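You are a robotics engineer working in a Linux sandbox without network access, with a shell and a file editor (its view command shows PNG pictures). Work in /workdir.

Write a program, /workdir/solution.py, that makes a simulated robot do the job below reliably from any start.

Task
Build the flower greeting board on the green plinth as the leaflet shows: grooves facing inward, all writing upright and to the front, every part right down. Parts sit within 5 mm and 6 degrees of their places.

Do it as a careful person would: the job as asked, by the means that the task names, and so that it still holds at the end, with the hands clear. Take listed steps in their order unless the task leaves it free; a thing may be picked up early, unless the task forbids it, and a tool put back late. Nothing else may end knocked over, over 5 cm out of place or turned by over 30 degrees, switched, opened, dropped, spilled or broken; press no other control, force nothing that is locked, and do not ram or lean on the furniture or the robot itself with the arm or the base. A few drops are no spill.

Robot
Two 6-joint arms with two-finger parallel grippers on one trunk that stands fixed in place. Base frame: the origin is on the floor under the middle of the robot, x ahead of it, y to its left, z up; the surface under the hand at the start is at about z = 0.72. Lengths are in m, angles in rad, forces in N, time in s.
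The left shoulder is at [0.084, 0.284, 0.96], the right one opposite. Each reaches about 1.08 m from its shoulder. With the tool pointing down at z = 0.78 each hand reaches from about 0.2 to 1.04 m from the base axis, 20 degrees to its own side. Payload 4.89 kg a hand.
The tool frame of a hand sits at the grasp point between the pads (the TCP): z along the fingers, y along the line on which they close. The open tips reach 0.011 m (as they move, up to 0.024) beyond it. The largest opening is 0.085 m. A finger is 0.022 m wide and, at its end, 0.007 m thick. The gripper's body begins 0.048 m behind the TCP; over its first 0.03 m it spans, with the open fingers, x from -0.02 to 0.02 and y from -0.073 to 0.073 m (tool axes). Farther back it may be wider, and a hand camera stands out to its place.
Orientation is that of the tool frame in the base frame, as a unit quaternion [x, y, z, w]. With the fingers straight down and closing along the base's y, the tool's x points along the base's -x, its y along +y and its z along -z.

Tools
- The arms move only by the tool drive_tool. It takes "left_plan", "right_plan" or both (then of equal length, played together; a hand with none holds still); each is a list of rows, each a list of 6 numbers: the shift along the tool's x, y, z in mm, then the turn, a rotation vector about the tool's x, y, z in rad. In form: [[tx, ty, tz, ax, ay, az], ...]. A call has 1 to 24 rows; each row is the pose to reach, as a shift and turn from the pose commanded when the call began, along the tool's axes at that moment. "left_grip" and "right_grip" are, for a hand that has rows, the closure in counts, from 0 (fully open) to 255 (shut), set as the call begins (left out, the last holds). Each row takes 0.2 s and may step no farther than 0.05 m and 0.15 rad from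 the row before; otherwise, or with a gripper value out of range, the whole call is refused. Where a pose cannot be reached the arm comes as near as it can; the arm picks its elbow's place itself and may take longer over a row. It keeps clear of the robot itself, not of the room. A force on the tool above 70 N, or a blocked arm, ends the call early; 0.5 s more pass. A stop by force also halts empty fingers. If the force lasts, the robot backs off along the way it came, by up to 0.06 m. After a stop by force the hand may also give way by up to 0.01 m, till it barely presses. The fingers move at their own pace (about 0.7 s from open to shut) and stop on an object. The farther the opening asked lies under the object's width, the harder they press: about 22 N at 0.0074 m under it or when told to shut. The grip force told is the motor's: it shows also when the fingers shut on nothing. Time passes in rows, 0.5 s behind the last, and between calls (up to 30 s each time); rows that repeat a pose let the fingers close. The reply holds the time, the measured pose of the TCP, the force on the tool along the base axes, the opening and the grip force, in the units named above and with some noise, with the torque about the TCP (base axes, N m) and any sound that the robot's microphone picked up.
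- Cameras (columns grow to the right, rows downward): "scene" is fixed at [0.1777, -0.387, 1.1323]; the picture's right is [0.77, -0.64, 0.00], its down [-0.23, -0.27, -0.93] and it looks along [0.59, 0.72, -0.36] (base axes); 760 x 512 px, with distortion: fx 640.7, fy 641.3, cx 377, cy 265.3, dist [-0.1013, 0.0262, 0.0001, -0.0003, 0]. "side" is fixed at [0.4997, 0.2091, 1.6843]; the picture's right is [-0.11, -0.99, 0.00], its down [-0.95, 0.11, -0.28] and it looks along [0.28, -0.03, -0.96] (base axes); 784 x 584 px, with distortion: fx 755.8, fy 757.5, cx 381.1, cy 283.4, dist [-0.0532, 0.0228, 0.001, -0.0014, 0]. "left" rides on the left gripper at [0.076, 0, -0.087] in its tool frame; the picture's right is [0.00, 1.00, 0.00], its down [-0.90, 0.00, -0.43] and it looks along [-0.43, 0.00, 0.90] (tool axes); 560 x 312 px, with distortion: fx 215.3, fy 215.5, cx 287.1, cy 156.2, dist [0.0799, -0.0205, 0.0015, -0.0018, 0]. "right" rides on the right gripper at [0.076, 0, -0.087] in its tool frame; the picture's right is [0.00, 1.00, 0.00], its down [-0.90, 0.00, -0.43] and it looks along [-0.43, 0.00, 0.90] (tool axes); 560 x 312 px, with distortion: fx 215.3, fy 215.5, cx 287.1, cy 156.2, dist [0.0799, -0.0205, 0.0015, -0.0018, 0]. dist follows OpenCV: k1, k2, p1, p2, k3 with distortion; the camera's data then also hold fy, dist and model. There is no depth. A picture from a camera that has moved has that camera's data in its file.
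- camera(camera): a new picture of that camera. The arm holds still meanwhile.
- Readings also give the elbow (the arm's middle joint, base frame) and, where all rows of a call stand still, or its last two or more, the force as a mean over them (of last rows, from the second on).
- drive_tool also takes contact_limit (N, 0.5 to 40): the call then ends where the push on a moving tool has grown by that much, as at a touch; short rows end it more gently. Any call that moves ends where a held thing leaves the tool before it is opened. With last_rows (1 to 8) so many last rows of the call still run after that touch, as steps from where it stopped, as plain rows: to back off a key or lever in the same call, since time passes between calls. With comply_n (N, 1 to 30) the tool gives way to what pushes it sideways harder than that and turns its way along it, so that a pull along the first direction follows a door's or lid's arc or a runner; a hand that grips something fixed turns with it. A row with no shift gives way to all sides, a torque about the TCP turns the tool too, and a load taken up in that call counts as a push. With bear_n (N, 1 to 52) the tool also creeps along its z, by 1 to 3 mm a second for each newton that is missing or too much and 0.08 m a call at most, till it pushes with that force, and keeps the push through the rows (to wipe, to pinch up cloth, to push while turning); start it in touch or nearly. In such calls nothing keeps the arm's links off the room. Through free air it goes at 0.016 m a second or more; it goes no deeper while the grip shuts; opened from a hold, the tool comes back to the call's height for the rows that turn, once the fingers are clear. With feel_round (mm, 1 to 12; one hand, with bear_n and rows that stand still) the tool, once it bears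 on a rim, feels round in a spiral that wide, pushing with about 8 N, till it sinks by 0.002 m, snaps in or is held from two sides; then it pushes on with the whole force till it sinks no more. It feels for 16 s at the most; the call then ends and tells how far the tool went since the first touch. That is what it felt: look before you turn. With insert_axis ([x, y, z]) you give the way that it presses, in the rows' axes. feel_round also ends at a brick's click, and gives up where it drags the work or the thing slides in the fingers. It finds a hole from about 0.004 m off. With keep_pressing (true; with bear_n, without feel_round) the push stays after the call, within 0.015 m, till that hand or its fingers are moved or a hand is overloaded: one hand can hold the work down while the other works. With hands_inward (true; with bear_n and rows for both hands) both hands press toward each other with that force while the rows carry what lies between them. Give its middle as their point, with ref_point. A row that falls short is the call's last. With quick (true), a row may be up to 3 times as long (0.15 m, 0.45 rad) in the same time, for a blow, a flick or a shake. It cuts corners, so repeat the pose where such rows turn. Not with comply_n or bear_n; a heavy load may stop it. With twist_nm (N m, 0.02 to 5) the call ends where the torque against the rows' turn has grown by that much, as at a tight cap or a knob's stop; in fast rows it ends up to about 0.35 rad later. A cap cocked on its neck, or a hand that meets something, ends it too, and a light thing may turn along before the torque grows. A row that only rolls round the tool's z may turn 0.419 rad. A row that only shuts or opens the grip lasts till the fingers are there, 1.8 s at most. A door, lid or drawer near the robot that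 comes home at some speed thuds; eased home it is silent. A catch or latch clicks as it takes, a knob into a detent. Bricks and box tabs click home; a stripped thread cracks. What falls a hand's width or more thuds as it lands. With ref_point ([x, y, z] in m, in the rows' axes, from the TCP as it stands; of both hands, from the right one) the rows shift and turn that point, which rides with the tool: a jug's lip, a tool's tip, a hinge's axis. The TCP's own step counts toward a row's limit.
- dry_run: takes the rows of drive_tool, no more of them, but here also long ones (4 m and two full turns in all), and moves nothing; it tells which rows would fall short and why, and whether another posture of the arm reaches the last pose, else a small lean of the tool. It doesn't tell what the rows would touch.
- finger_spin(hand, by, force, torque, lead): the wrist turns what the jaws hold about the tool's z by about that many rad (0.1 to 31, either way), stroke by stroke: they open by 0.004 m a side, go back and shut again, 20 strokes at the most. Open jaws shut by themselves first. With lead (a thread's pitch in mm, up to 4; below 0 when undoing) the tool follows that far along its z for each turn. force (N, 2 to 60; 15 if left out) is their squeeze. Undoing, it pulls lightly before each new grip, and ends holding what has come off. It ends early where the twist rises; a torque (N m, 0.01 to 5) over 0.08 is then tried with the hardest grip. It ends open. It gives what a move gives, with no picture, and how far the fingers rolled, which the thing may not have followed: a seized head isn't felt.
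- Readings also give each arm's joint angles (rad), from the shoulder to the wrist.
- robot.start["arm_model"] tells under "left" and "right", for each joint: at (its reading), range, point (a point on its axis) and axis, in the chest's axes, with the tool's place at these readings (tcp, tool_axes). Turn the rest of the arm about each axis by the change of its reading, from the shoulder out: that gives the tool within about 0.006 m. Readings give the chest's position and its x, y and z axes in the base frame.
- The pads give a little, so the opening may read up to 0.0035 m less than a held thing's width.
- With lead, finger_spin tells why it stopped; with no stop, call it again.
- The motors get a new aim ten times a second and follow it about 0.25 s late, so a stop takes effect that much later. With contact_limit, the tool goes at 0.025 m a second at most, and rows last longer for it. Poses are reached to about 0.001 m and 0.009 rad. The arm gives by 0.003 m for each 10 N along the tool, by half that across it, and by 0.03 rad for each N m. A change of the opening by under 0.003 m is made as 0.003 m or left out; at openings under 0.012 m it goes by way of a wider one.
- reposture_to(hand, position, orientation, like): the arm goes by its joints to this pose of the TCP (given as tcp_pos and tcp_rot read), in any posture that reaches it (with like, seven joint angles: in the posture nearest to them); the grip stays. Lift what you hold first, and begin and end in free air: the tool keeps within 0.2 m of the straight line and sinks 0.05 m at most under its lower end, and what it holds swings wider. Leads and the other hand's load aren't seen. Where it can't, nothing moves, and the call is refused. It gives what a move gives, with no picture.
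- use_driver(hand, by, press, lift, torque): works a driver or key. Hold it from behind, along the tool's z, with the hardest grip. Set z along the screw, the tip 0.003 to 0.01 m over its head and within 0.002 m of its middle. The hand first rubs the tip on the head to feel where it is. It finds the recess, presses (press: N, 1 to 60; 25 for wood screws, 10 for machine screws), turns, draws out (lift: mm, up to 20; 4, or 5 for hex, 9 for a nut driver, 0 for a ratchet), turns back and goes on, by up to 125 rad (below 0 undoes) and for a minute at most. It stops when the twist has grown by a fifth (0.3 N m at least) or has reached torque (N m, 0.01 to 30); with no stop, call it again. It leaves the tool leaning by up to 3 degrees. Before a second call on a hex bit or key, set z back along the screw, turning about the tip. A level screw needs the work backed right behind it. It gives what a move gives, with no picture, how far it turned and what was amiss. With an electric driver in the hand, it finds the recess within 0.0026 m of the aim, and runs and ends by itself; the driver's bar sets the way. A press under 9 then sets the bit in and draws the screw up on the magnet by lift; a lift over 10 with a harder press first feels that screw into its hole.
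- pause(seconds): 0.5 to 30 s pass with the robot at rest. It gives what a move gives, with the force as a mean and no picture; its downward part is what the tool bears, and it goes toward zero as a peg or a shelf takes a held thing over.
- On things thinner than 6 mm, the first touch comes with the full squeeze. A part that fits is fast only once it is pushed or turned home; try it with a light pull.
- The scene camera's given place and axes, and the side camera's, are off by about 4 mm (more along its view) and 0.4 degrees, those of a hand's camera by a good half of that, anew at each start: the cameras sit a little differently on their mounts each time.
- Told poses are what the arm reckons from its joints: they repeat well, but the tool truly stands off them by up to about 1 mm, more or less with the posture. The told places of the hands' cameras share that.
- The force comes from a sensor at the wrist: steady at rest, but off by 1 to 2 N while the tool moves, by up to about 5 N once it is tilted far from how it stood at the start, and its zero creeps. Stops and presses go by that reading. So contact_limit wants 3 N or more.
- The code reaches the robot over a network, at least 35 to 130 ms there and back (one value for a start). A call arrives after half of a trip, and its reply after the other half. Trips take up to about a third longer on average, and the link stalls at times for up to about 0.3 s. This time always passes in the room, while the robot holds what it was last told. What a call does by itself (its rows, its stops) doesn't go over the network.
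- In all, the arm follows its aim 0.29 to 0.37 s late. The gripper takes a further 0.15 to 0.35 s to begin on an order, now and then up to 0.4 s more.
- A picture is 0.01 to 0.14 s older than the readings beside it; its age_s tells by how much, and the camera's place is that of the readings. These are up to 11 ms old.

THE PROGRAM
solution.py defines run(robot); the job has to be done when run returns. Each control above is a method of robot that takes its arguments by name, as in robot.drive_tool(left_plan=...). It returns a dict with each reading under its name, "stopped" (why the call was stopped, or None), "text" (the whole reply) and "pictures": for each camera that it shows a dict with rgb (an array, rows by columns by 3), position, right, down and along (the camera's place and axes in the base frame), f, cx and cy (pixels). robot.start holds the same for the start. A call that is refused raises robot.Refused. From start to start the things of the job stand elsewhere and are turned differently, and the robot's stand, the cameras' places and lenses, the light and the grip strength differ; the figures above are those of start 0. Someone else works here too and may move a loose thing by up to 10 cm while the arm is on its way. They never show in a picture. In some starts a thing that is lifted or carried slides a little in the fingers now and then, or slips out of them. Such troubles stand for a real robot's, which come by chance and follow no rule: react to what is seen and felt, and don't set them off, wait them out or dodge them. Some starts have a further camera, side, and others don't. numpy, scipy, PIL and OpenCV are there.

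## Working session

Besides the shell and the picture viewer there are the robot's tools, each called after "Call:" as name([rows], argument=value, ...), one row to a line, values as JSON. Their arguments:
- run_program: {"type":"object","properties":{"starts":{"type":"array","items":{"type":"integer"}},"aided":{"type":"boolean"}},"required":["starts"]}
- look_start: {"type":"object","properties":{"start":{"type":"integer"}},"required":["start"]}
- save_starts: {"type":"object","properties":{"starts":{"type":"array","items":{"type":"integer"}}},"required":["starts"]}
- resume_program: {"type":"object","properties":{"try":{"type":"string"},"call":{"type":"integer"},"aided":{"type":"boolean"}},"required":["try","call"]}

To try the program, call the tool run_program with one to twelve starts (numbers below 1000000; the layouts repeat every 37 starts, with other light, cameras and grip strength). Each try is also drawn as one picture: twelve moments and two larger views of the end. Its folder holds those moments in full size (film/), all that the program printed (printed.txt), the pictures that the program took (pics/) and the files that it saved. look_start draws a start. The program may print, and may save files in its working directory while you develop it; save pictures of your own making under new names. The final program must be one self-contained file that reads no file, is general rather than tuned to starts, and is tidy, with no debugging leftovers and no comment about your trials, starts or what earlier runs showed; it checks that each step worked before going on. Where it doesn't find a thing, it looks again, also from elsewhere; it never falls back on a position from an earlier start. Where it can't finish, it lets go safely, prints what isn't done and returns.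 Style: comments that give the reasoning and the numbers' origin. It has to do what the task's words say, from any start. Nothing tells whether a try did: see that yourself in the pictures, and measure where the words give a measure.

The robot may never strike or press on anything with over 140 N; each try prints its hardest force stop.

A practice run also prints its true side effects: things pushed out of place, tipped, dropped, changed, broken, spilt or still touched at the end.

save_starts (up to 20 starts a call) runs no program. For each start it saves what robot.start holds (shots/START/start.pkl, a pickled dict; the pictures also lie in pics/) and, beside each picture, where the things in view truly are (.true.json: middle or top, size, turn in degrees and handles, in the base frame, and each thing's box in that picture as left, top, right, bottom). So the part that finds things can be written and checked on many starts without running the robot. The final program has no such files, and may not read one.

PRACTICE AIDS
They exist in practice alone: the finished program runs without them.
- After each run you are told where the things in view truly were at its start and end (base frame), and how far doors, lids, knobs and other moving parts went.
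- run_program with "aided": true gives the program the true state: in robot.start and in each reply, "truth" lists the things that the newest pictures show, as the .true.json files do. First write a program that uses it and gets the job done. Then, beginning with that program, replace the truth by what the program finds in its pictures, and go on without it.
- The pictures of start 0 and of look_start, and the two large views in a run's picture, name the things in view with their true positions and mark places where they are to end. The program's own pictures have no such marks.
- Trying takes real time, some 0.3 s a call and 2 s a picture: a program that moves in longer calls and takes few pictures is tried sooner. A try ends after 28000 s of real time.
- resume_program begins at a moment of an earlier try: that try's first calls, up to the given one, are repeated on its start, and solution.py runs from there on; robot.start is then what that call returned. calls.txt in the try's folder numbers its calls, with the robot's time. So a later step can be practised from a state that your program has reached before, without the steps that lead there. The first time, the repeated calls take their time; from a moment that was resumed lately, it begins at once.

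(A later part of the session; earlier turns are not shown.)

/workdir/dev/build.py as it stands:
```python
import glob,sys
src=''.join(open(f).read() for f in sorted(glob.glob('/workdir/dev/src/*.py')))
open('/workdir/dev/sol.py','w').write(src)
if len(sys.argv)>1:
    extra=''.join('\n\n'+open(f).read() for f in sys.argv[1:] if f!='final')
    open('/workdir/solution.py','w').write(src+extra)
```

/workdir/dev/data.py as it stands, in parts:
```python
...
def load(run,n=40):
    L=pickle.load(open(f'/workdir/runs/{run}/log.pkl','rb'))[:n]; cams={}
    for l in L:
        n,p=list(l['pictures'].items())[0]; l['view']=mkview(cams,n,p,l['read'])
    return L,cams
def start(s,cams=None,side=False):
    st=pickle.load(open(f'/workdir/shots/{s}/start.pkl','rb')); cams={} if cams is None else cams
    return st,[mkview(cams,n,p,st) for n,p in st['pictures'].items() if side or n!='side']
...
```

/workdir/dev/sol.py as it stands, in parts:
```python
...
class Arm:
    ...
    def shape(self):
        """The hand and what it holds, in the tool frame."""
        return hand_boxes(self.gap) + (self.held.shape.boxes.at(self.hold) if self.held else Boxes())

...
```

```bash
cd /workdir/dev; sed -n 130,230p src/60_room.py; cat src/85_find.py
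```

```text
            shown &= np.linalg.norm(points - view.frame[:3, 3], axis=-1) < ranges[row, column] + 0.003
            yield view, evidence[row, column] * shown[..., None]

    def score(self, frames, strictness=1.0):
        """The area (summed over the views) that shows the right colour, less that which doesn't."""
        patches, axes = self.shape.patches, frames[:, :3, :3].swapaxes(1, 2)
        normals, total = patches[:, 3:6] @ axes, 0
        sunk = np.outer(frames[:, 2, 2] > 0.98, patches[:, 2] < self.shape.stand.highest)
        for view, values in self.readings(patches[:, :3] @ axes + frames[:, None, :3, 3], self.evidence):
            values = values[:, np.arange(len(patches)), self.channel] * ~sunk
            facing = np.einsum("npi,ni->np", normals, unit(view.frame[:3, 3] - frames[:, :3, 3]))
            # Seen at a grazing angle, a face mirrors the bench; so it is not held against the pose.
            against = np.minimum(values, 0) * strictness * ramp(facing, 0.2, 0.6)
            total += (against + np.maximum(values, 0)) * np.maximum(facing, 0) @ patches[:, 6]
        return total

    def clouds(self, points):
        """Clusters of the points that the views agree to have one of the colours, the surest first."""
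        widened = [ndimage.maximum_filter(evidence, (4, 4, 1)) for evidence in self.evidence]
        agreement = sum(np.minimum(values, 1.5 * values).max(-1) for _, values in self.readings(points, widened))
        points, weights = points[agreement > 1.2][:6000], agreement[agreement > 1.2][:6000] ** 3
        while len(points) > 2:
            seeds = points[self.random.choice(len(points), 300, p=weights / weights.sum())]
            near = np.linalg.norm(seeds[:, None] - points, axis=-1) < 0.55 * self.shape.length
            members = near[np.argmax(near @ weights)]
            yield points[members], weights[members] / weights[members].sum()
            points, weights = points[~members], weights[~members]

    def guesses(self, points, weights, count=900):
        """Poses at rest that put some point of the shape on some point of the cloud."""
        frames = np.tile(np.eye(4), (count, 1, 1))
        spins = self.random.uniform(-1, 1, count) * (0.3 if self.shape is LEAFLET else np.pi)  # it faces the front
        frames[:, :3, :3] = (self.room.bench[:3, :3] @ Rotation.from_rotvec(np.outer(spins, Z)).as_matrix()
                             @ self.random.choice(self.shape.rests if self.freedom else [UPRIGHT], count))
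        own = np.einsum("nij,nj->ni", frames[:, :3, :3], self.random.choice(self.shape.patches[:, :3], count))
        frames[:, :3, 3] = self.random.choice(points, count, p=weights) - own
        return frames

    def settle(self, frames):
        """Sets each pose on the bench, or on the block beneath its middle, whichever is nearer."""
        lowest = (self.shape.corners @ frames[:, 2, :3].T).min(0) + frames[:, 2, 3]
        level = (self.blockers.frames[:, 2, 2] > 0.98) & (self.freedom > 0)
        inside = (abs(self.blockers.local(frames[:, :3] @ np.r_[self.shape.middle, 1])) < self.blockers.halves)
        tops = np.where(inside[..., :2].all(-1) & level, self.blockers.frames[:, 2, 3] + self.blockers.halves[:, 2], 0)
        in_stand = len(self.shape.stand.frames) * (frames[:, 2, 2] > 0.98)
        floors = np.c_[BENCH_Z + STAND_FLOOR * in_stand, tops]
        floor = floors[np.arange(len(frames)), abs(floors - lowest[:, None]).argmin(1)]
        frames[:, 2, 3] += np.maximum(BENCH_Z - lowest, 0) if self.freedom == 2 else floor - lowest
        return frames

    def climb(self, frames):
        """The best pose after rounds of keeping the best few and trying ever smaller changes of them."""
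        axes = np.array([self.freedom == 2, self.freedom == 2, 1])
        for step, strictness in zip(np.geomspace(0.1 * self.shape.length, 0.001, 9), np.linspace(0.3, 1.5, 9)):
            best = frames[np.argsort(-self.score(self.settle(frames), strictness))[:12]]
            frames = np.repeat(best, 12, axis=0)
            changes = self.random.normal(0, step, (len(frames), 6)) * (self.random.random((len(frames), 6)) < 0.6)
            changes[::12] = 0
            swing = Rotation.from_rotvec(changes[:, 3:] * axes * 3 / self.shape.length).as_matrix()
            arm = frames[:, :3, :3] @ self.shape.middle
            frames[:, :3, 3] += changes[:, :3] + arm - np.einsum("nij,nj->ni", swing, arm)
            frames[:, :3, :3] = swing @ frames[:, :3, :3]
        return best[0]

    def fitted(self, frame):
        thing = Thing(self.shape, frame)
        fit([resting(thing, self.freedom == 2)], self.views, self.blockers + self.room.stand_of(thing))
        return thing

    def candidates(self, points, count=6):
        """The fitted thing for each of the surest clouds among the points, the best outline first."""
        found = [self.fitted(self.climb(self.guesses(*cloud))) for cloud in itertools.islice(self.clouds(points), count)]
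        solid = sum((t.boxes for t in self.known if t.shape is not PLINTH), self.room.walls)
        found = [thing for thing in found if solid.distance(apply(thing.frame, self.shape.patches[:, :3])).min() > -0.012]
        found.sort(key=lambda thing: -thing.match())
        if found and self.shape.length > 0.15:  # only its ends tell where a long thing is, so try it lengthways
            way = found[0].frame[:3, self.shape.size.argmax()] * (1, 1, 0)
            slid = [self.fitted(shifted(found[0].frame, by * way)) for by in (-0.02, -0.01, 0.01, 0.02)]
            found[0] = max(found[:1] + slid, key=Thing.match)
        return found


def resting(thing, leaning=False):
    """The belief about a thing at rest: what stands may sway in its block, what lies on a face is level."""
    height, tilt = 0.0003, 0.001
    if thing.shape.steady:
        thing.frame = pose((*thing.frame[:2, 3], BENCH_Z), turn(Z, np.arctan2(thing.frame[1, 0], thing.frame[0, 0])))
    elif leaning:
        height, tilt = 0.01, 0.3
    elif thing.upright or thing.shape in (POSY, CROWN):
        height, tilt = 0.003, 0.03 if thing.upright else 0.2
    return thing, pose(thing.middle), (0.01, 0.01, height, tilt, tilt, 0.15)


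# ------------------------------------------------------------------------------ keeping track of things

FOUND = 0.45  # share of its outline that a true find shows at the least
SURE = 0.6    # the straight edges of other things can make up nearly this much
SWAY = (0.002, 0.002, 0.003, 0.03, 0.03, 0.03)  # for fit(): how far a part may be off once it was measured


def viewing_distance(shape):
    """Near enough for about 1 mm a pixel, far enough to hold the whole thing."""
    return 0.14 + 0.4 * shape.length


class Finder:
    """Finds and measures the things on the bench."""

    def __init__(self, rig):
        self.rig, self.doubted = rig, []

    @property
    def room(self):
        return self.rig.room

    def overview(self, above=0.0):
        """Three pictures each of four stretches of the bench, which reach as far as the arms do.
        One of the three is from the front, which the flat parts face."""
        views, bench, arms = [], self.room.bench, [arm for arm in self.rig.arms if not arm.held]
        for along in (0.16, 0.36, 0.56, 0.76):
            corners = apply(bench, [(along + dx, 0.17 + dy, 0.02) for dx in (-0.1, 0.1) for dy in (-0.12, 0.12)])
            front = self.rig.looks_at(1, corners, 0.4, arms, facing=[unit(Z - bench[:3, 1])], above=above)
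            views += front + self.rig.looks_at(2, corners, 0.4, arms, front, above=above)
        return views

    def survey(self, things):
        """Maps the bench from on high: its edges, the leaflets, these things, and whatever else stands there."""
        views = []
        for freedom in (0, 0, 1):  # each round adds pictures from other places
            views += self.overview()
            self.rig.room = Room(bench_corner(self.rig.first_views + views))
            leaflets = [Thing(LEAFLET, np.eye(4)) for _ in range(2)]  # this kit's, and the next one's
            for thing in leaflets + things:
                found = Search(thing, views[-18:], self.room, freedom).candidates(self.room.scatter())
                if found and found[0].match() > FOUND - 0.05:
                    thing.frame, thing.shown = found[0].frame, found[0].shown
                    self.room.things.append(thing)
                    self.room.note_stand(thing)
            if all(thing in self.room.things for thing in leaflets[:1] + things):
                break
        self.room.note_clutter(views)
        self.room.surveyed = 0.95

    def guesses(self, thing, height):
        """Where the thing may be: where it was, then round about there, then anywhere on the bench.
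        Till it is found, the hands keep above the height that it may have."""
        last = thing.middle
        around = last * (1, 1, 0) + [(dx, dy, BENCH_Z + 0.02) for dx in (-0.1, 0.1) for dy in (-0.1, 0.1)]
        if thing in self.room.things:
            yield thing.frame
        for widely in (False, True):
            arms = [arm for arm in self.rig.arms if not arm.held]
            views = self.overview(height) if widely else self.rig.looks_at(3, around, 0.33, arms, above=height)
            found = [each for freedom in ((0,) if thing.shape.steady else (1, 2)) if views
                     for each in Search(thing, views, self.room, freedom).candidates(self.room.scatter())[:2]]
            found.sort(key=lambda each: 0.4 * np.linalg.norm(each.middle - last) - each.match())
            for i, each in enumerate(found):
                if each.match() > 0.25 and all(np.linalg.norm(each.middle - other.middle) > 0.03 for other in found[:i]):
                    yield each.frame

    def recognise(self, thing, views):
        """Measures the thing in close views, trusting the belief only for where to search. Returns whether
        it is there. Of two poses that fit about as well, the one with less freedom is taken."""
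        near = thing.middle + self.rig.random.uniform(-1, 1, (40000, 3)) * (0.03 + 0.6 * thing.shape.length)
        found = []
        for freedom, charge in enumerate((0, 0.03, 0.08)[:1 if thing.shape.steady else 3]):
            search = Search(thing, views, self.room, freedom)
            own = [search.fitted(thing.frame)] if freedom == 2 or freedom == 0 and thing.upright else []
            found += [(each.match() - charge, each) for each in own + search.candidates(near[near[:, 2] > BENCH_Z], 2)]
        best = max(found, key=lambda pair: pair[0])[1]
        thing.frame, thing.shown = best.frame, best.shown
        return thing.match() > FOUND and not any(thing.belied_by([view], 0.22) for view in views)

    def has_moved(self, thing, before, views):
        """After a fit: whether the views belie the thing's place. A place is doubted once only, since
        a poor view would otherwise hold the job up for good."""
        if not thing.belied_by(views) or any(apart(before, frame)[0] < 0.005 for frame in self.doubted):
            return False
        self.doubted.append(before)
        thing.frame = before
        return True

    def is_gone(self, thing, views):
        """Whether the views show other colours where the thing should be. A part that is there has its own
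        on over 60 % of its faces, if print up to 3 pixels wide is left out."""
        patches, blockers, matches = thing.shape.patches, self.room.furnishings(thing), []
        points, normals = apply(thing.frame, patches[:, :3]), patches[:, 3:6] @ thing.frame[:3, :3].T
        for view in views:
            (row, column, shown), eye = view.locate(points), view.frame[:3, 3]
            shown &= (np.sum(normals * unit(eye - points), axis=1) > 0.4) & ~blockers.hide(eye, points + 0.003 * normals)
            for colour in set(patches[shown, 7]):
                own = shown & (patches[:, 7] == colour)
                matches += list(ndimage.maximum_filter(view.layer(COLOURS[int(colour)]), 7)[row[own], column[own]])
        return len(matches) >= 20 and np.mean(matches) < 0.35

    def look_closely(self, thing, count, earlier=(), facing=()):
        return self.rig.looks_at(count, thing.points, viewing_distance(thing.shape),
                                 [arm for arm in self.rig.arms if not arm.held], earlier, facing=facing, ignoring=[thing])

    def tell_sides(self, thing, views, belief):
        """Turns the thing's frame to its true likeness. While several are in doubt, the faces that would
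        bear their marks are looked at; the pictures are added to the views."""
        blockers = self.room.furnishings(thing)
        for looks_left in (2, 1, 0):
            scores, frames = side_scores(thing, views, blockers)
            thing.frame, in_doubt = frames[scores.argmax()], frames[scores > scores.max() - 0.15]
            thing.sides_known = len(in_doubt) == 1
            normals = [normal for normal in in_doubt[:, :3, :3] @ thing.shape.marks[0, 0, 3:6] if normal[2] > -0.5]
            if thing.sides_known or not normals or not looks_left:
                return
            views += self.look_closely(thing, 1, facing=normals)
            fit([belief()], views, blockers)

    def read_print(self, thing, views):
        """For a printed part at first sight: the kit holds it upright, most likely facing out."""
        blockers = self.room.furnishings(thing)
        turns = sorted(thing.frame @ thing.shape.likeness,
                       key=lambda frame: -3 * frame[2, 2] - frame[:3, 1] @ self.room.bench[:3, 1])
        for thing.frame in turns[:2]:
            views += self.look_closely(thing, 1, facing=[-thing.frame[:3, 1]])
            fit([resting(thing)], views, blockers)
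            if learn_print(thing, views, blockers):
                return
        thing.frame, thing.sides_known = turns[0], True

    def find(self, thing, height=None):
        """Measures the thing from close by, searching for it if it has moved. Returns the pictures."""
        in_block = thing in self.room.stands and thing in self.room.things and self.room.stands[thing].highest > 0
        finds = []
        for thing.frame in self.guesses(thing, height or thing.shape.size[2] + 0.02):
            if thing not in self.room.things:
                self.room.things.append(thing)
            views = self.look_closely(thing, 3)
            if views and self.recognise(thing, views):
                finds.append((thing.match(), thing.frame, thing.shown, views))
            self.room.things.remove(thing)
            if finds and finds[-1][0] > SURE:
                break
        if not finds:
            raise Trouble(f"the {thing.shape.name} is nowhere to be seen")
        _, thing.frame, thing.shown, views = max(finds, key=lambda each: each[0])
        self.room.things.append(thing)
        if len(thing.shape.marks):
            self.tell_sides(thing, views, lambda: resting(thing))
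        elif len(thing.shape.likeness) > 1:
            self.read_print(thing, views)
        sunk = BENCH_Z - apply(thing.frame, thing.shape.corners)[:, 2].min()
        thing.frame = shifted(thing.frame, np.clip(sunk, 0, 0.002) * Z)  # a thin part's height comes out that low
        if in_block and self.room.stand_of(thing).highest and self.room.stands[thing].distance(thing.frame[:3, 3]) < 0:
            self.room.note_stand(thing)
        self.room.clear_away(thing)
        return views
```

```bash
cd /workdir/dev; cat x_inject.py x_list.py; cat verdict.py; python - <<'EOF'
import glob,pickle,os
for d in sorted(glob.glob('/workdir/runs/03[1-5]*')):
    print(os.path.basename(d), any('side' in f for f in os.listdir(d+'/pics')),end='; ')
EOF
du -sh /workdir/runs; df -h /workdir | tail -1
```

```text
# practice only: lets chosen parts fall at a random moment of their carry
_rng=np.random.default_rng(); _dt=Spy.drive_tool; _DROPPED=set()
def _inj(s,**k):
    job=JOB[0]
    for arm in job.rig.arms if job else ():
        key=arm.name+'_plan'; st=[x for x in job.steps if x.part is arm.held]
        if key in k and st and st[0].name in INJECT and st[0].name not in _DROPPED and 'contact_limit' not in k and np.abs(np.array(k[key])[:,:3]).max()>60:
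            _DROPPED.add(st[0].name); n=int(_rng.integers(1,max(2,len(k[key])-3))) if _rng.random()<.85 else 2; rows=k[key][:n]; w=arm.gap
            s.r.drive_tool(**{key:rows+[rows[-1]]})
            s.r.drive_tool(**{key:[[0]*6]*5,arm.name+'_grip':int(255*max(0,1-(w+.012)/.085))})
            r=dict(_dt(s,**{key:[[0]*6]*6,arm.name+'_grip':int(min(255,255*(1-(w-.01)/.085)))})); r['stopped']='left the tool'
            D('  INJECTED drop',st[0].name,_r(r[arm.name+'_tcp_pos'],1000,0)); return r
    return _dt(s,**k)
Spy.drive_tool=_inj
INJECT=[s.name for s in leaflet_steps() if np.random.default_rng().random()<(0.9 if 'card' in s.name else .5)]
"""verdict.py RUNPREFIX : true end state against the plinth (aided runs only), and the troubles"""
import sys,glob,pickle,numpy as np,re
WANT={'post':[(-100,20,92),(100,20,92)],'red lett':[(0,20,61)],'blue lett':[(0,20,127)],'crown':[(0,20,194)],'posy':[(-88,-28,36),(88,-28,36)],'card':[(0,-30,38)]}
def judge(T):
    p=[t for t in T if 'plinth' in t['name']][-1]; a=np.radians(p['yaw']); R=np.array([[np.cos(a),np.sin(a),0],[-np.sin(a),np.cos(a),0],[0,0,1]]); out=[]
    for k,ws in WANT.items():
        for w in ws:
            c=[(R@(np.array(t['centre'])-[*p['centre'][:2],.72])*1000-w,t) for t in T if k in t['name']]
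            if not c: out.append(k+'?'); continue
            d,t=min(c,key=lambda x:np.linalg.norm(x[0])); y=(t['yaw']-p['yaw']-(180 if w[0]==100 else 0)+180)%360-180
            if k=='crown' : y=(y+90)%180-90
            if k=='post' and t.get('tilt',0)>170: y=(y+360)%360-180; t=dict(t,tilt=180-t['tilt'])
            if k=='posy': y=0
            if np.linalg.norm(d)>3.5 or abs(y)>3 or t.get('tilt',0)>4: out.append('%s %s y%d t%s'%(k,d.round(),y,t.get('tilt')))
    return out or 'OK'
for d in sorted(sum((glob.glob(f'/workdir/runs/{a}*') for a in sys.argv[1:]),[])):
    try: L=pickle.load(open(d+'/log.pkl','rb'))
    except Exception: L=[]
    T=[]
    for l in L[-8:]:
        for t in l.get('truth',[]): T=[u for u in T if not(u['name']==t['name'] and (np.linalg.norm(np.subtract(u['centre'],t['centre']))<.02 or not any(k in t['name'] for k in('post','posy'))))]+[t]
    txt=open(d+'/debug.txt').read().split('\n')
    print(d.split('/')[-1],judge(T) if T else '-',txt[-2][:40])
    for l in txt:
        if re.search(r' ! |BUG|NUDGED|FEEL|pushed|INJ|review \[.+\]|handed|set down|sits.*False',l): print('   ',re.sub(r' +\d+s ',' ',l)[:130])
031_start130 True; 031_start131 True; 031_start132 True; 031_start133 True; 032_start134 True; 032_start135 True; 032_start136 True; 032_start137 True; 033_start138 True; 033_start139 True; 033_start140 True; 033_start141 True; 034_start142 True; 034_start143 True; 034_start144 True; 034_start145 True; 035_start146 True; 035_start147 True; 035_start148 True; 035_start149 True; 16G	/workdir/runs
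/dev/vda        252G   18G   64G  22% /
```

```bash
cd /workdir; for d in shots/*; do ls $d/pics | grep -q side || echo -n "$d "; done; echo; for d in runs/*; do ls $d/pics 2>/dev/null | grep -q side || echo -n "$d "; done; ls runs/035_start149/pics | head -12; ls runs/035_start149/pics | sed 's/[0-9]*_//' | sort | uniq -c; du -sh runs/035_start149/*
```

```text
runs/018_start3 runs/024_start127 runs/025_start127 runs/026_start127 000_left.json
000_left.png
000_right.json
000_right.png
000_scene.json
000_scene.png
000_side.json
000_side.png
002_left.json
002_left.png
005_left.json
005_left.png
     58 left.json
     58 left.png
     67 right.json
     67 right.png
     30 scene.json
     30 scene.png
     30 side.json
     30 side.png
516K	runs/035_start149/calls.pkl
8.0K	runs/035_start149/calls.txt
8.0K	runs/035_start149/debug.txt
3.4M	runs/035_start149/film
1.7M	runs/035_start149/film.png
133M	runs/035_start149/log.pkl
72M	runs/035_start149/pics
4.0K	runs/035_start149/printed.txt
33M	runs/035_start149/snaps.pkl
140K	runs/035_start149/solution.py
```

Call:
save_starts(starts=[203,517,1001,2345,7777,10008,50021,100003,345678,500000,777777,999999])

```text
shots/203: start.pkl, pics/000_scene.true.json, pics/000_right.true.json, pics/000_left.true.json, pics/000_side.true.json
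shots/517: start.pkl, pics/000_scene.true.json, pics/000_right.true.json, pics/000_left.true.json, pics/000_side.true.json
shots/1001: start.pkl, pics/000_scene.true.json, pics/000_right.true.json, pics/000_left.true.json, pics/000_side.true.json
shots/2345: start.pkl, pics/000_scene.true.json, pics/000_right.true.json, pics/000_left.true.json, pics/000_side.true.json
shots/7777: start.pkl, pics/000_scene.true.json, pics/000_right.true.json, pics/000_left.true.json, pics/000_side.true.json
shots/10008: start.pkl, pics/000_scene.true.json, pics/000_right.true.json, pics/000_left.true.json, pics/000_side.true.json
shots/50021: start.pkl, pics/000_scene.true.json, pics/000_right.true.json, pics/000_left.true.json, pics/000_side.true.json
shots/100003: start.pkl, pics/000_scene.true.json, pics/000_right.true.json, pics/000_left.true.json, pics/000_side.true.json
shots/345678: start.pkl, pics/000_scene.true.json, pics/000_right.true.json, pics/000_left.true.json, pics/000_side.true.json
shots/500000: start.pkl, pics/000_scene.true.json, pics/000_right.true.json, pics/000_left.true.json, pics/000_side.true.json
shots/777777: start.pkl, pics/000_scene.true.json, pics/000_right.true.json, pics/000_left.true.json, pics/000_side.true.json
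shots/999999: start.pkl, pics/000_scene.true.json, pics/000_right.true.json, pics/000_left.true.json, pics/000_side.true.json
```

```bash
cd /workdir; python - <<'EOF'
import pickle
for s in [0,203, 517, 1001, 2345, 7777, 10008, 50021, 100003, 345678, 500000, 777777, 999999]:
    d=pickle.load(open(f'shots/{s}/start.pkl','rb'))
    print(s,s%37,{k:(v['rgb'].shape[:2],round(v['f']),int(v['rgb'].mean())) for k,v in d['pictures'].items()},d['chest position'])
EOF
```

```text
0 0 {'scene': ((512, 760), 641, 83), 'right': ((312, 560), 215, 107), 'left': ((312, 560), 215, 88), 'side': ((584, 784), 756, 135)} [-0.0002, 0.0001, 0.9599]
203 18 {'scene': ((512, 760), 641, 69), 'right': ((312, 560), 215, 83), 'left': ((312, 560), 215, 80), 'side': ((584, 784), 653, 95)} [0.0001, 0.0002, 0.9602]
517 36 {'scene': ((512, 760), 641, 73), 'right': ((312, 560), 215, 93), 'left': ((312, 560), 215, 83), 'side': ((584, 784), 544, 106)} [0.0002, -0.0001, 0.96]
1001 2 {'scene': ((512, 760), 593, 76), 'right': ((312, 560), 215, 93), 'left': ((312, 560), 215, 76), 'side': ((584, 784), 756, 90)} [0.0001, 0.0001, 0.9599]
2345 14 {'scene': ((512, 760), 641, 86), 'right': ((312, 560), 215, 101), 'left': ((312, 560), 215, 79), 'side': ((584, 784), 669, 109)} [0.0001, 0.0, 0.9601]
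7777 7 {'scene': ((512, 760), 641, 107), 'right': ((312, 560), 215, 123), 'left': ((312, 560), 215, 102), 'side': ((584, 784), 529, 118)} [0.0001, 0.0001, 0.9599]
10008 18 {'scene': ((512, 760), 641, 95), 'right': ((312, 560), 215, 96), 'left': ((312, 560), 215, 70), 'side': ((584, 784), 721, 115)} [-0.0001, -0.0001, 0.96]
50021 34 {'scene': ((512, 760), 640, 97), 'right': ((312, 560), 215, 108), 'left': ((312, 560), 215, 92), 'side': ((584, 784), 681, 96)} [-0.0, -0.0001, 0.96]
100003 29 {'scene': ((512, 760), 641, 80), 'right': ((312, 560), 215, 100), 'left': ((312, 560), 215, 91), 'side': ((584, 784), 756, 107)} [-0.0, 0.0001, 0.9601]
345678 24 {'scene': ((512, 760), 641, 89), 'right': ((312, 560), 215, 91), 'left': ((312, 560), 215, 81), 'side': ((584, 784), 637, 95)} [-0.0, 0.0003, 0.9601]
500000 19 {'scene': ((512, 760), 641, 82), 'right': ((312, 560), 215, 81), 'left': ((312, 560), 215, 82), 'side': ((584, 784), 529, 114)} [0.0, 0.0, 0.9601]
777777 0 {'scene': ((512, 760), 641, 73), 'right': ((312, 560), 215, 84), 'left': ((312, 560), 215, 78), 'side': ((584, 784), 725, 140)} [-0.0001, -0.0002, 0.9601]
999999 0 {'scene': ((512, 760), 641, 86), 'right': ((312, 560), 215, 101), 'left': ((312, 560), 215, 86), 'side': ((584, 784), 716, 92)} [0.0001, -0.0, 0.96]
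```

```bash
cd /workdir/dev; cat spy.py x_debug.py; rm -rf ../shots/{203,517,1001,2345,7777,10008,50021,100003,345678,500000,777777,999999}
```

```text
import pickle,time
LOG=[]; CALLS=[]
class Spy:
    def __init__(s,r,side=False):
        s.r=r; s.start=dict(r.start); s.Refused=r.Refused; s.last=r.start; LOG.clear(); CALLS.clear()
        if not side and 'pictures' in s.start: s.start['pictures']={k:v for k,v in s.start['pictures'].items() if k!='side'}
    def drive_tool(s,**k):
        s.last=s.r.drive_tool(**k); CALLS.append((k,{a:b for a,b in s.last.items() if a not in('pictures','truth')})); return s.last
    def camera(s,**k):
        r=dict(s.r.camera(**k)); r['tag']=getattr(s,'tag',''); r['read']={k:v for k,v in s.last.items() if k not in('truth','pictures','arm_model')}; r['call']=len(CALLS)+len(LOG)+1; LOG.append(r); return r
    def save(s):
        pickle.dump(LOG,open('log.pkl','wb')); pickle.dump(CALLS,open('calls.pkl','wb'))
import traceback,io,os
_run=run; DBG=[]; SPY=[None]; JOB=[None]; SNAPS=[]; _mod=Job.__module__
def NOW(): return len(CALLS)+len(LOG)
def D(*a):
    DBG.append('%4d %4.0fs '%(NOW(),SPY[0].last.get('time_s',0))+' '.join(str(x) for x in a))
    with open('debug.txt','a') as f: f.write(DBG[-1]+'\n')
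def _r(x,k=1000,n=1): return '['+' '.join('%.*f'%(n,v*k) for v in np.ravel(x))+']'
_SH=[PLINTH,POST,RED_PANEL,BLUE_PANEL,CARD,CROWN,POSY,LEAFLET]
class _P(pickle.Pickler):
    def persistent_id(s,o):
        if isinstance(o,View): return ('view',o.src)
        if isinstance(o,Shape) and o in _SH: return ('shape',o.name)
        if isinstance(o,Spy): return ('robot',0)
        if isinstance(o,np.ndarray) and o.ndim==3 and o.shape[2]==3 and o.shape[0]>100: return ('robot',1)
        if isinstance(o,type) and o.__module__==_mod: return ('class',o.__name__)
def snap(name,*a):
    if JOB[0] is None: return
    f=io.BytesIO(); _P(f).dump((JOB[0],[x for x in a if not callable(x)],{sh.name:(sh.marks,sh.slides) for sh in _SH})); SNAPS.append((NOW(),name,f.getvalue()))
VIEWS=[]
_vi=View.__init__
def _vinit(s,camera,picture,boxes):
    _vi(s,camera,picture,boxes); s.src=len(VIEWS)
    VIEWS.append((camera.name,len(LOG)-1,boxes.frames,boxes.halves,camera.gain.copy(),s.name))
View.__init__=_vinit
def terr(thing):
    key={'plinth':'plinth','red panel':'red lett','blue panel':'blue lett','post':'post','crown':'crown','posy':'posy','name card':'card'}.get(thing.shape.name)
    for l in LOG[::-1][:4]:
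        T=[t for t in l.get('truth',[]) if key and key in t['name']]
        if T:
            t=min(T,key=lambda t:np.linalg.norm(thing.middle-t['centre'])); R=thing.frame[:3,:3]
            yaw=(np.degrees(np.arctan2(R[1,0],R[0,0]))-t['yaw']+180)%360-180
            return 'err%s yaw %.1f tilt %.1f/%s'%(_r(thing.middle-t['centre']),yaw,np.degrees(np.arccos(np.clip(R[2,2],-1,1))),t.get('tilt',''))
    return 'at'+_r(thing.middle,1000,0)+' tilt %.1f'%np.degrees(np.arccos(np.clip(thing.frame[2,2],-1,1)))
def per(t): return ' '.join('%s%d/%d'%((v[0] if isinstance(v,tuple) else v.camera.name)[:2],a,b) for v,(a,b,*_) in t.shown.items() if b>0)+' e%d/%d'%tuple(np.sum(list(t.shown.values()),0)[2:])
def wrapm(cls,name,after,before=None,sn=False):
    f=getattr(cls,name)
    def g(s,*a,**k):
        if sn: snap(name,*a)
        c=before(s,*a) if before else None
        try: r=f(s,*a,**k)
        except Exception as t:
            if not hasattr(t,'told'): t.told=1; D(' !',name,t if isinstance(t,Trouble) else 'BUG '+traceback.format_exc()[-700:])
            raise
        after(s,r,c,*a,**k); return r
    setattr(cls,name,g)
def _tag(t): SPY[0].tag=t
_no=lambda *a,**k:None
wrapm(Job,'__init__',lambda s,*a:JOB.__setitem__(0,s))
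wrapm(Finder,'survey',lambda s,r,c,things:D('survey',[(t.shape.name[:4],'%.2f'%t.match()) for t in s.room.things],len(s.room.clutter.frames),'cpu %.0f'%time.process_time()),lambda s,*a:_tag('bench'))
wrapm(Finder,'overview',lambda s,r,c,*a:(snap('overview',r),D(' overview',len(r))))
wrapm(Finder,'recognise',lambda s,r,c,t,v:D(' recognise',t.shape.name,r,'%.2f'%t.match(),per(t),terr(t)),sn=True)
wrapm(Finder,'find',lambda s,r,c,t,**k:D(' found',t.shape.name,t.sides_known,len(r),terr(t)),lambda s,t,*a:_tag('find '+t.shape.name))
wrapm(Job,'calibrate',lambda s,r,c:D('calibrated',[(n,_r(c.error)) for n,c in s.rig.cameras.items() if n in HANDS],'%.2f'%s.plinth.match(),terr(s.plinth)),sn=True)
wrapm(Job,'attempt',lambda s,r,c,st:D('DONE',st.name,terr(st.part),'cpu %.0f'%time.process_time()),lambda s,st:D('STEP',st.name),sn=True)
wrapm(Job,'close_on',lambda s,r,c,arm,part,g,w:D(' closed',arm.name,'gap %.1f'%(arm.gap*1e3),'tcp',_r(g[:3,3],1000,0),'z',_r(g[:3,2],1,2),'look',per(part)[-40:],terr(part)),lambda s,*a:_tag('held'),sn=True)
wrapm(Job,'gauge',lambda s,r,c,arm,v,f:D(' gauge','%.2f'%arm.held.match(),per(arm.held),'slid',_r(difference(c,arm.hold),1000,0),terr(arm.held),'| pl %.2f'%s.plinth.match(),per(s.plinth).split()[-1]),lambda s,arm,*a:arm.hold,sn=True)
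wrapm(Job,'hand_over',lambda s,r,c,g,st:D(' handed',g.name,'->',r.name),sn=True)
wrapm(Job,'set_down',lambda s,r,c,g:D(' set down'),sn=True)
wrapm(Job,'measure_posts',lambda s,r,c:D(' posts',[_r(apply(l,.173*Z)[:2]) for l,_ in s.leans],[terr(t.part)[:20] for t in s.steps[:2]],'pl %.2f'%s.plinth.match()),sn=True); wrapm(Job,'check_board',_no,sn=True); wrapm(Job,'lift',_no); wrapm(Job,'pick',lambda s,r,c,*a:r or D(' ! NO PICK'),sn=True); wrapm(Job,'set_in',_no,sn=True); wrapm(Job,'withdraw',_no,sn=True)
wrapm(Job,'push_plinth',lambda s,r,c,w,f:D(' pushed',_r(difference(w[0],w[-1])),'got',_r(difference(w[0],s.plinth.frame))),sn=True); wrapm(Job,'make_room',_no,sn=True); wrapm(Job,'review',lambda s,r,c:D('review',[x.name for x in r]),sn=True)
wrapm(Job,'nudge',lambda s,r,c,p:D(' NUDGED',_r(p.middle-c)),lambda s,p:p.middle,sn=True); wrapm(Finder,'tell_sides',_no,sn=True); wrapm(Finder,'read_print',_no,sn=True)
def _sits(s,r,c,st,v):
    p=PROBE[0]; D(' sits',st.name,r,'%.2f'%p.match(),per(p),_r(difference(s.plinth.frame@st.seat,PROBE[1])),SC[0])
PROBE=[None,None]; SC=[None]; INS=[0]
def _fwb(s,r,c,b,*a):
    if b: PROBE[:]=b[0][0],b[0][0].frame
wrapm(Job,'fit_with_board',_fwb); wrapm(Job,'sits',_sits,lambda s,*a:SC.__setitem__(0,None),sn=True)
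_ts=side_scores
def side_scores(t,v,b):
    r=_ts(t,v,b); SC[0]=_r(r[0],1,2)+_r((inverse(t.frame@t.shape.likeness[r[0].argmax()])@r[1][r[0].argmax()])[[0,2],3],1000,0)
    if t is not PROBE[0]: D('  sides',t.shape.name,SC[0])
    return r
def _drv(s,r,c,arm,poses,*a,**k):
    if k.get('touch') and r: D('  felt',k['touch'],'short',_r(arm.tool[:3,3]-poses[-1][:3,3]),'F',SPY[0].last[arm.name+'_force'])
wrapm(Rig,'drive',_drv); wrapm(Rig,'feel_down',lambda s,r,c,arm:D('  FEEL',_r(arm.tool[:3,3]-c),SPY[0].last['stopped']),lambda s,arm:arm.tool[:3,3].copy())
def run(robot):
    DBG.clear(); SNAPS.clear(); VIEWS.clear(); JOB[0]=None; SPY[0]=spy=Spy(robot,side=True)
    try: _run(spy)
    except Exception: print(traceback.format_exc()[-900:]); D(traceback.format_exc())
    D('END cpu %.0f'%time.process_time(),'rss',__import__('resource').getrusage(0).ru_maxrss//1000); snap('end'); spy.save(); pickle.dump((SNAPS,VIEWS,spy.start),open('snaps.pkl','wb'))
```

```bash
cd /workdir/dev; export PYTHONPATH=.:$PYTHONPATH; sed -i 's/Spy(robot,side=True)/Spy(robot,side=globals().get("SIDE",True))/' x_debug.py; echo "SIDE=False" > x_noside.py; echo "INJECT=[s.name for s in leaflet_steps() if np.random.default_rng().random()<.4]" > x_list.py; python build.py spy.py x_debug.py x_noside.py x_list.py x_inject.py; rm -rf ../runs/0{08,09,10,11,12,13,14,15,16,17}_*/pics
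```

```text
(no output)
```

Call:
run_program(starts=[150,151,152,153], aided=true)

```text
start 150: the program ran to its end; ended at 861 s after 397 calls; force stops 0; side effects: none; picture: runs/037_start150/film.png
truly, at the start (base frame, m): green plinth middle [0.814, 0.177, 0.734], turned -88.0 degrees; red lettered panel middle [0.618, 0.355, 0.759], turned -90.0 degrees; blue lettered panel middle [0.682, 0.355, 0.759], turned -90.0 degrees; gold grooved post middle [0.735, -0.065, 0.812], turned -180.0 degrees; yellow posy middle [0.832, -0.145, 0.748], turned 97.0 degrees; gold grooved post middle [0.735, -0.145, 0.812], turned -180.0 degrees; yellow posy middle [0.791, -0.029, 0.748], turned 90.0 degrees; pink flower crown middle [0.664, 0.085, 0.751], turned -102.0 degrees; white name card middle [0.62, -0.105, 0.745], turned -90.0 degrees; narrow pink petal cup middle [0.695, -0.242, 0.749], turned -90.0 degrees; sleeve with two leaves middle [0.695, -0.325, 0.747], turned -90.0 degrees; stem with a brass nut middle [0.777, -0.242, 0.772], turned -90.0 degrees; flower board leaflet middle [0.989, 0.27, 0.853], turned -88.0 degrees; wide red petal cup middle [0.777, -0.33, 0.747], turned -90.0 degrees; pale green calyx middle [0.695, -0.412, 0.738], turned -90.0 degrees
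truly, at the end (base frame, m): green plinth middle [0.814, 0.177, 0.734], turned -88.0 degrees; red lettered panel middle [0.833, 0.178, 0.781], turned -88.0 degrees; blue lettered panel middle [0.834, 0.178, 0.847], turned -88.0 degrees; gold grooved post middle [0.831, 0.278, 0.812], turned -88.0 degrees; yellow posy middle [0.783, 0.264, 0.756], turned 90.0 degrees; gold grooved post middle [0.837, 0.078, 0.812], turned 92.0 degrees; yellow posy middle [0.789, 0.088, 0.756], turned 83.0 degrees; pink flower crown middle [0.834, 0.178, 0.914], turned 92.0 degrees; white name card middle [0.785, 0.177, 0.758], turned -88.0 degrees; narrow pink petal cup middle [0.695, -0.242, 0.749], turned -90.0 degrees; sleeve with two leaves middle [0.695, -0.325, 0.747], turned -90.0 degrees; stem with a brass nut middle [0.777, -0.242, 0.772], turned -90.0 degrees; flower board leaflet middle [0.989, 0.27, 0.853], turned -88.0 degrees
the blue panel slipped out of the left hand; trying again
the name card slipped out of the left hand; trying again
The board is built.

start 151: the program ran to its end; ended at 958 s after 452 calls; force stops 0; side effects: none; picture: runs/037_start151/film.png
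truly, at the start (base frame, m): green plinth middle [0.789, 0.151, 0.734], turned -90.0 degrees; red lettered panel middle [0.618, 0.355, 0.759], turned -90.0 degrees; blue lettered panel middle [0.682, 0.355, 0.759], turned -90.0 degrees; gold grooved post middle [0.735, -0.065, 0.812], turned -180.0 degrees; yellow posy middle [0.909, -0.047, 0.748], turned 65.0 degrees; gold grooved post middle [0.735, -0.145, 0.812], turned -180.0 degrees; yellow posy middle [0.841, -0.101, 0.748], turned 46.0 degrees; pink flower crown middle [0.634, 0.076, 0.751], turned 106.0 degrees; white name card middle [0.62, -0.105, 0.745], turned -90.0 degrees; narrow pink petal cup middle [0.695, -0.242, 0.749], turned -90.0 degrees; sleeve with two leaves middle [0.695, -0.325, 0.747], turned -90.0 degrees; stem with a brass nut middle [0.777, -0.242, 0.772], turned -90.0 degrees; pale green calyx middle [0.695, -0.412, 0.738], turned -90.0 degrees; wide red petal cup middle [0.777, -0.33, 0.747], turned -90.0 degrees; white battery with a red end middle [0.62, -0.495, 0.733], turned -90.0 degrees; cream light bud middle [0.777, -0.41, 0.752], turned -90.0 degrees
truly, at the end (base frame, m): green plinth middle [0.788, 0.151, 0.734], turned -90.0 degrees; red lettered panel middle [0.808, 0.152, 0.781], turned -90.0 degrees; blue lettered panel middle [0.808, 0.152, 0.847], turned -90.0 degrees; gold grooved post middle [0.809, 0.251, 0.812], turned -90.0 degrees; yellow posy middle [0.759, 0.064, 0.756], turned 90.0 degrees; gold grooved post middle [0.808, 0.051, 0.812], turned 90.0 degrees; yellow posy middle [0.761, 0.239, 0.756], turned -120.0 degrees; pink flower crown middle [0.808, 0.151, 0.914], turned -90.0 degrees; white name card middle [0.758, 0.152, 0.758], turned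 -91.0 degrees; narrow pink petal cup middle [0.695, -0.242, 0.749], turned -90.0 degrees; sleeve with two leaves middle [0.695, -0.325, 0.747], turned -90.0 degrees; stem with a brass nut middle [0.777, -0.242, 0.772], turned -90.0 degrees
the post slipped out of the left hand; trying again
the crown slipped out of the left hand; trying again
the posy slipped out of the right hand; trying again
the posy slipped out of the right hand; trying again
The board is built.

start 152: the program ran to its end; ended at 771 s after 357 calls; force stops 0; side effects: none; picture: runs/037_start152/film.png
truly, at the start (base frame, m): green plinth middle [0.856, 0.216, 0.734], turned -94.0 degrees; red lettered panel middle [0.668, 0.405, 0.759], turned -90.0 degrees; blue lettered panel middle [0.732, 0.405, 0.759], turned -90.0 degrees; gold grooved post middle [0.785, -0.015, 0.812], turned -180.0 degrees; yellow posy middle [0.898, 0.022, 0.748], turned -16.0 degrees; gold grooved post middle [0.785, -0.095, 0.812], turned -180.0 degrees; yellow posy middle [0.835, -0.008, 0.748], turned 162.0 degrees; pink flower crown middle [0.709, 0.129, 0.751], turned -113.0 degrees; white name card middle [0.67, -0.055, 0.745], turned -90.0 degrees; narrow pink petal cup middle [0.745, -0.192, 0.749], turned -90.0 degrees; sleeve with two leaves middle [0.745, -0.275, 0.747], turned -90.0 degrees; stem with a brass nut middle [0.827, -0.192, 0.772], turned -90.0 degrees; pale green calyx middle [0.745, -0.362, 0.738], turned -90.0 degrees; wide red petal cup middle [0.827, -0.28, 0.747], turned -90.0 degrees; white battery with a red end middle [0.67, -0.445, 0.733], turned -90.0 degrees; cream light bud middle [0.827, -0.36, 0.752], turned -90.0 degrees
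truly, at the end (base frame, m): green plinth middle [0.856, 0.216, 0.734], turned -94.0 degrees; red lettered panel middle [0.876, 0.215, 0.781], turned -94.0 degrees; blue lettered panel middle [0.876, 0.215, 0.847], turned -94.0 degrees; gold grooved post middle [0.882, 0.314, 0.812], turned -94.0 degrees; yellow posy middle [0.834, 0.305, 0.756], turned -49.0 degrees; gold grooved post middle [0.87, 0.114, 0.812], turned 86.0 degrees; yellow posy middle [0.822, 0.13, 0.756], turned 146.0 degrees; pink flower crown middle [0.876, 0.215, 0.914], turned -94.0 degrees; white name card middle [0.826, 0.218, 0.758], turned -94.0 degrees; narrow pink petal cup middle [0.745, -0.192, 0.749], turned -90.0 degrees; sleeve with two leaves middle [0.745, -0.275, 0.747], turned -90.0 degrees; stem with a brass nut middle [0.827, -0.192, 0.772], turned -90.0 degrees
the name card slipped out of the left hand; trying again
The board is built.

start 153: the program ran to its end; ended at 2077 s after 924 calls; force stops 0; side effects: none; picture: runs/037_start153/film.png
truly, at the start (base frame, m): green plinth middle [0.851, 0.136, 0.734], turned -80.0 degrees; red lettered panel middle [0.668, 0.355, 0.759], turned -90.0 degrees; blue lettered panel middle [0.732, 0.355, 0.759], turned -90.0 degrees; gold grooved post middle [0.785, -0.065, 0.812], turned -180.0 degrees; yellow posy middle [0.734, 0.034, 0.748], turned 114.0 degrees; gold grooved post middle [0.785, -0.145, 0.812], turned -180.0 degrees; yellow posy middle [0.883, -0.188, 0.748], turned 79.0 degrees; pink flower crown middle [0.659, 0.103, 0.751], turned 95.0 degrees; white name card middle [0.67, -0.105, 0.745], turned -90.0 degrees; narrow pink petal cup middle [0.745, -0.242, 0.749], turned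 -90.0 degrees; sleeve with two leaves middle [0.745, -0.325, 0.747], turned -90.0 degrees; stem with a brass nut middle [0.827, -0.242, 0.772], turned -90.0 degrees; wide red petal cup middle [0.827, -0.33, 0.747], turned -90.0 degrees; pale green calyx middle [0.745, -0.412, 0.738], turned -90.0 degrees; cream light bud middle [0.827, -0.41, 0.752], turned -90.0 degrees; white battery with a red end middle [0.67, -0.495, 0.733], turned -90.0 degrees
truly, at the end (base frame, m): green plinth middle [0.851, 0.136, 0.734], turned -80.0 degrees; red lettered panel middle [0.657, 0.099, 0.722], turned -76.0 degrees; blue lettered panel middle [0.732, 0.355, 0.759], turned -90.0 degrees; gold grooved post middle [0.854, 0.238, 0.812], turned -81.0 degrees; yellow posy middle [0.774, 0.012, 0.736], turned -125.0 degrees; gold grooved post middle [0.888, 0.041, 0.812], turned 100.0 degrees; yellow posy middle [0.883, -0.188, 0.748], turned 79.0 degrees; pink flower crown middle [0.644, 0.053, 0.741], turned 107.0 degrees; white name card middle [0.67, -0.105, 0.745], turned -90.0 degrees; white battery with a red end middle [0.67, -0.585, 0.733], turned -90.0 degrees; white battery with a red end middle [0.67, -0.495, 0.733], turned -90.0 degrees; narrow pink petal cup middle [0.745, -0.242, 0.749], turned -90.0 degrees; clear dome middle [0.73, -0.785, 0.813], turned -90.0 degrees; sleeve with two leaves middle [0.745, -0.325, 0.747], turned -90.0 degrees; round lamp base middle [0.8, -0.54, 0.745], turned -90.0 degrees; stem with a brass nut middle [0.827, -0.242, 0.772], turned -90.0 degrees
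the post slipped out of the left hand; trying again
the post slipped out of the right hand; trying again
the red panel slipped out of the left hand; trying again
no hand could take the red panel where it was; trying again
no hand could take the red panel where it was; trying again
the crown slipped out of the left hand; trying again
the fingers met something on their way to the red panel; trying again
the fingers met something on their way to the red panel; trying again
the fingers met something on their way to the red panel; trying again
no hand could take the red panel where it was; trying again
the red panel is nowhere to be seen; trying again
the red panel is nowhere to be seen; trying again
the red panel is nowhere to be seen; trying again
the red panel has moved; trying again
the red panel is nowhere to be seen; trying again
the red panel is nowhere to be seen; trying again
Stopped: the red panel is nowhere to be seen.
Not done: red panel, blue panel, crown, left posy, right posy, name card.
```

```bash
cd /workdir/dev; export PYTHONPATH=.:$PYTHONPATH; python verdict.py 036
```

```text
(no output)
```

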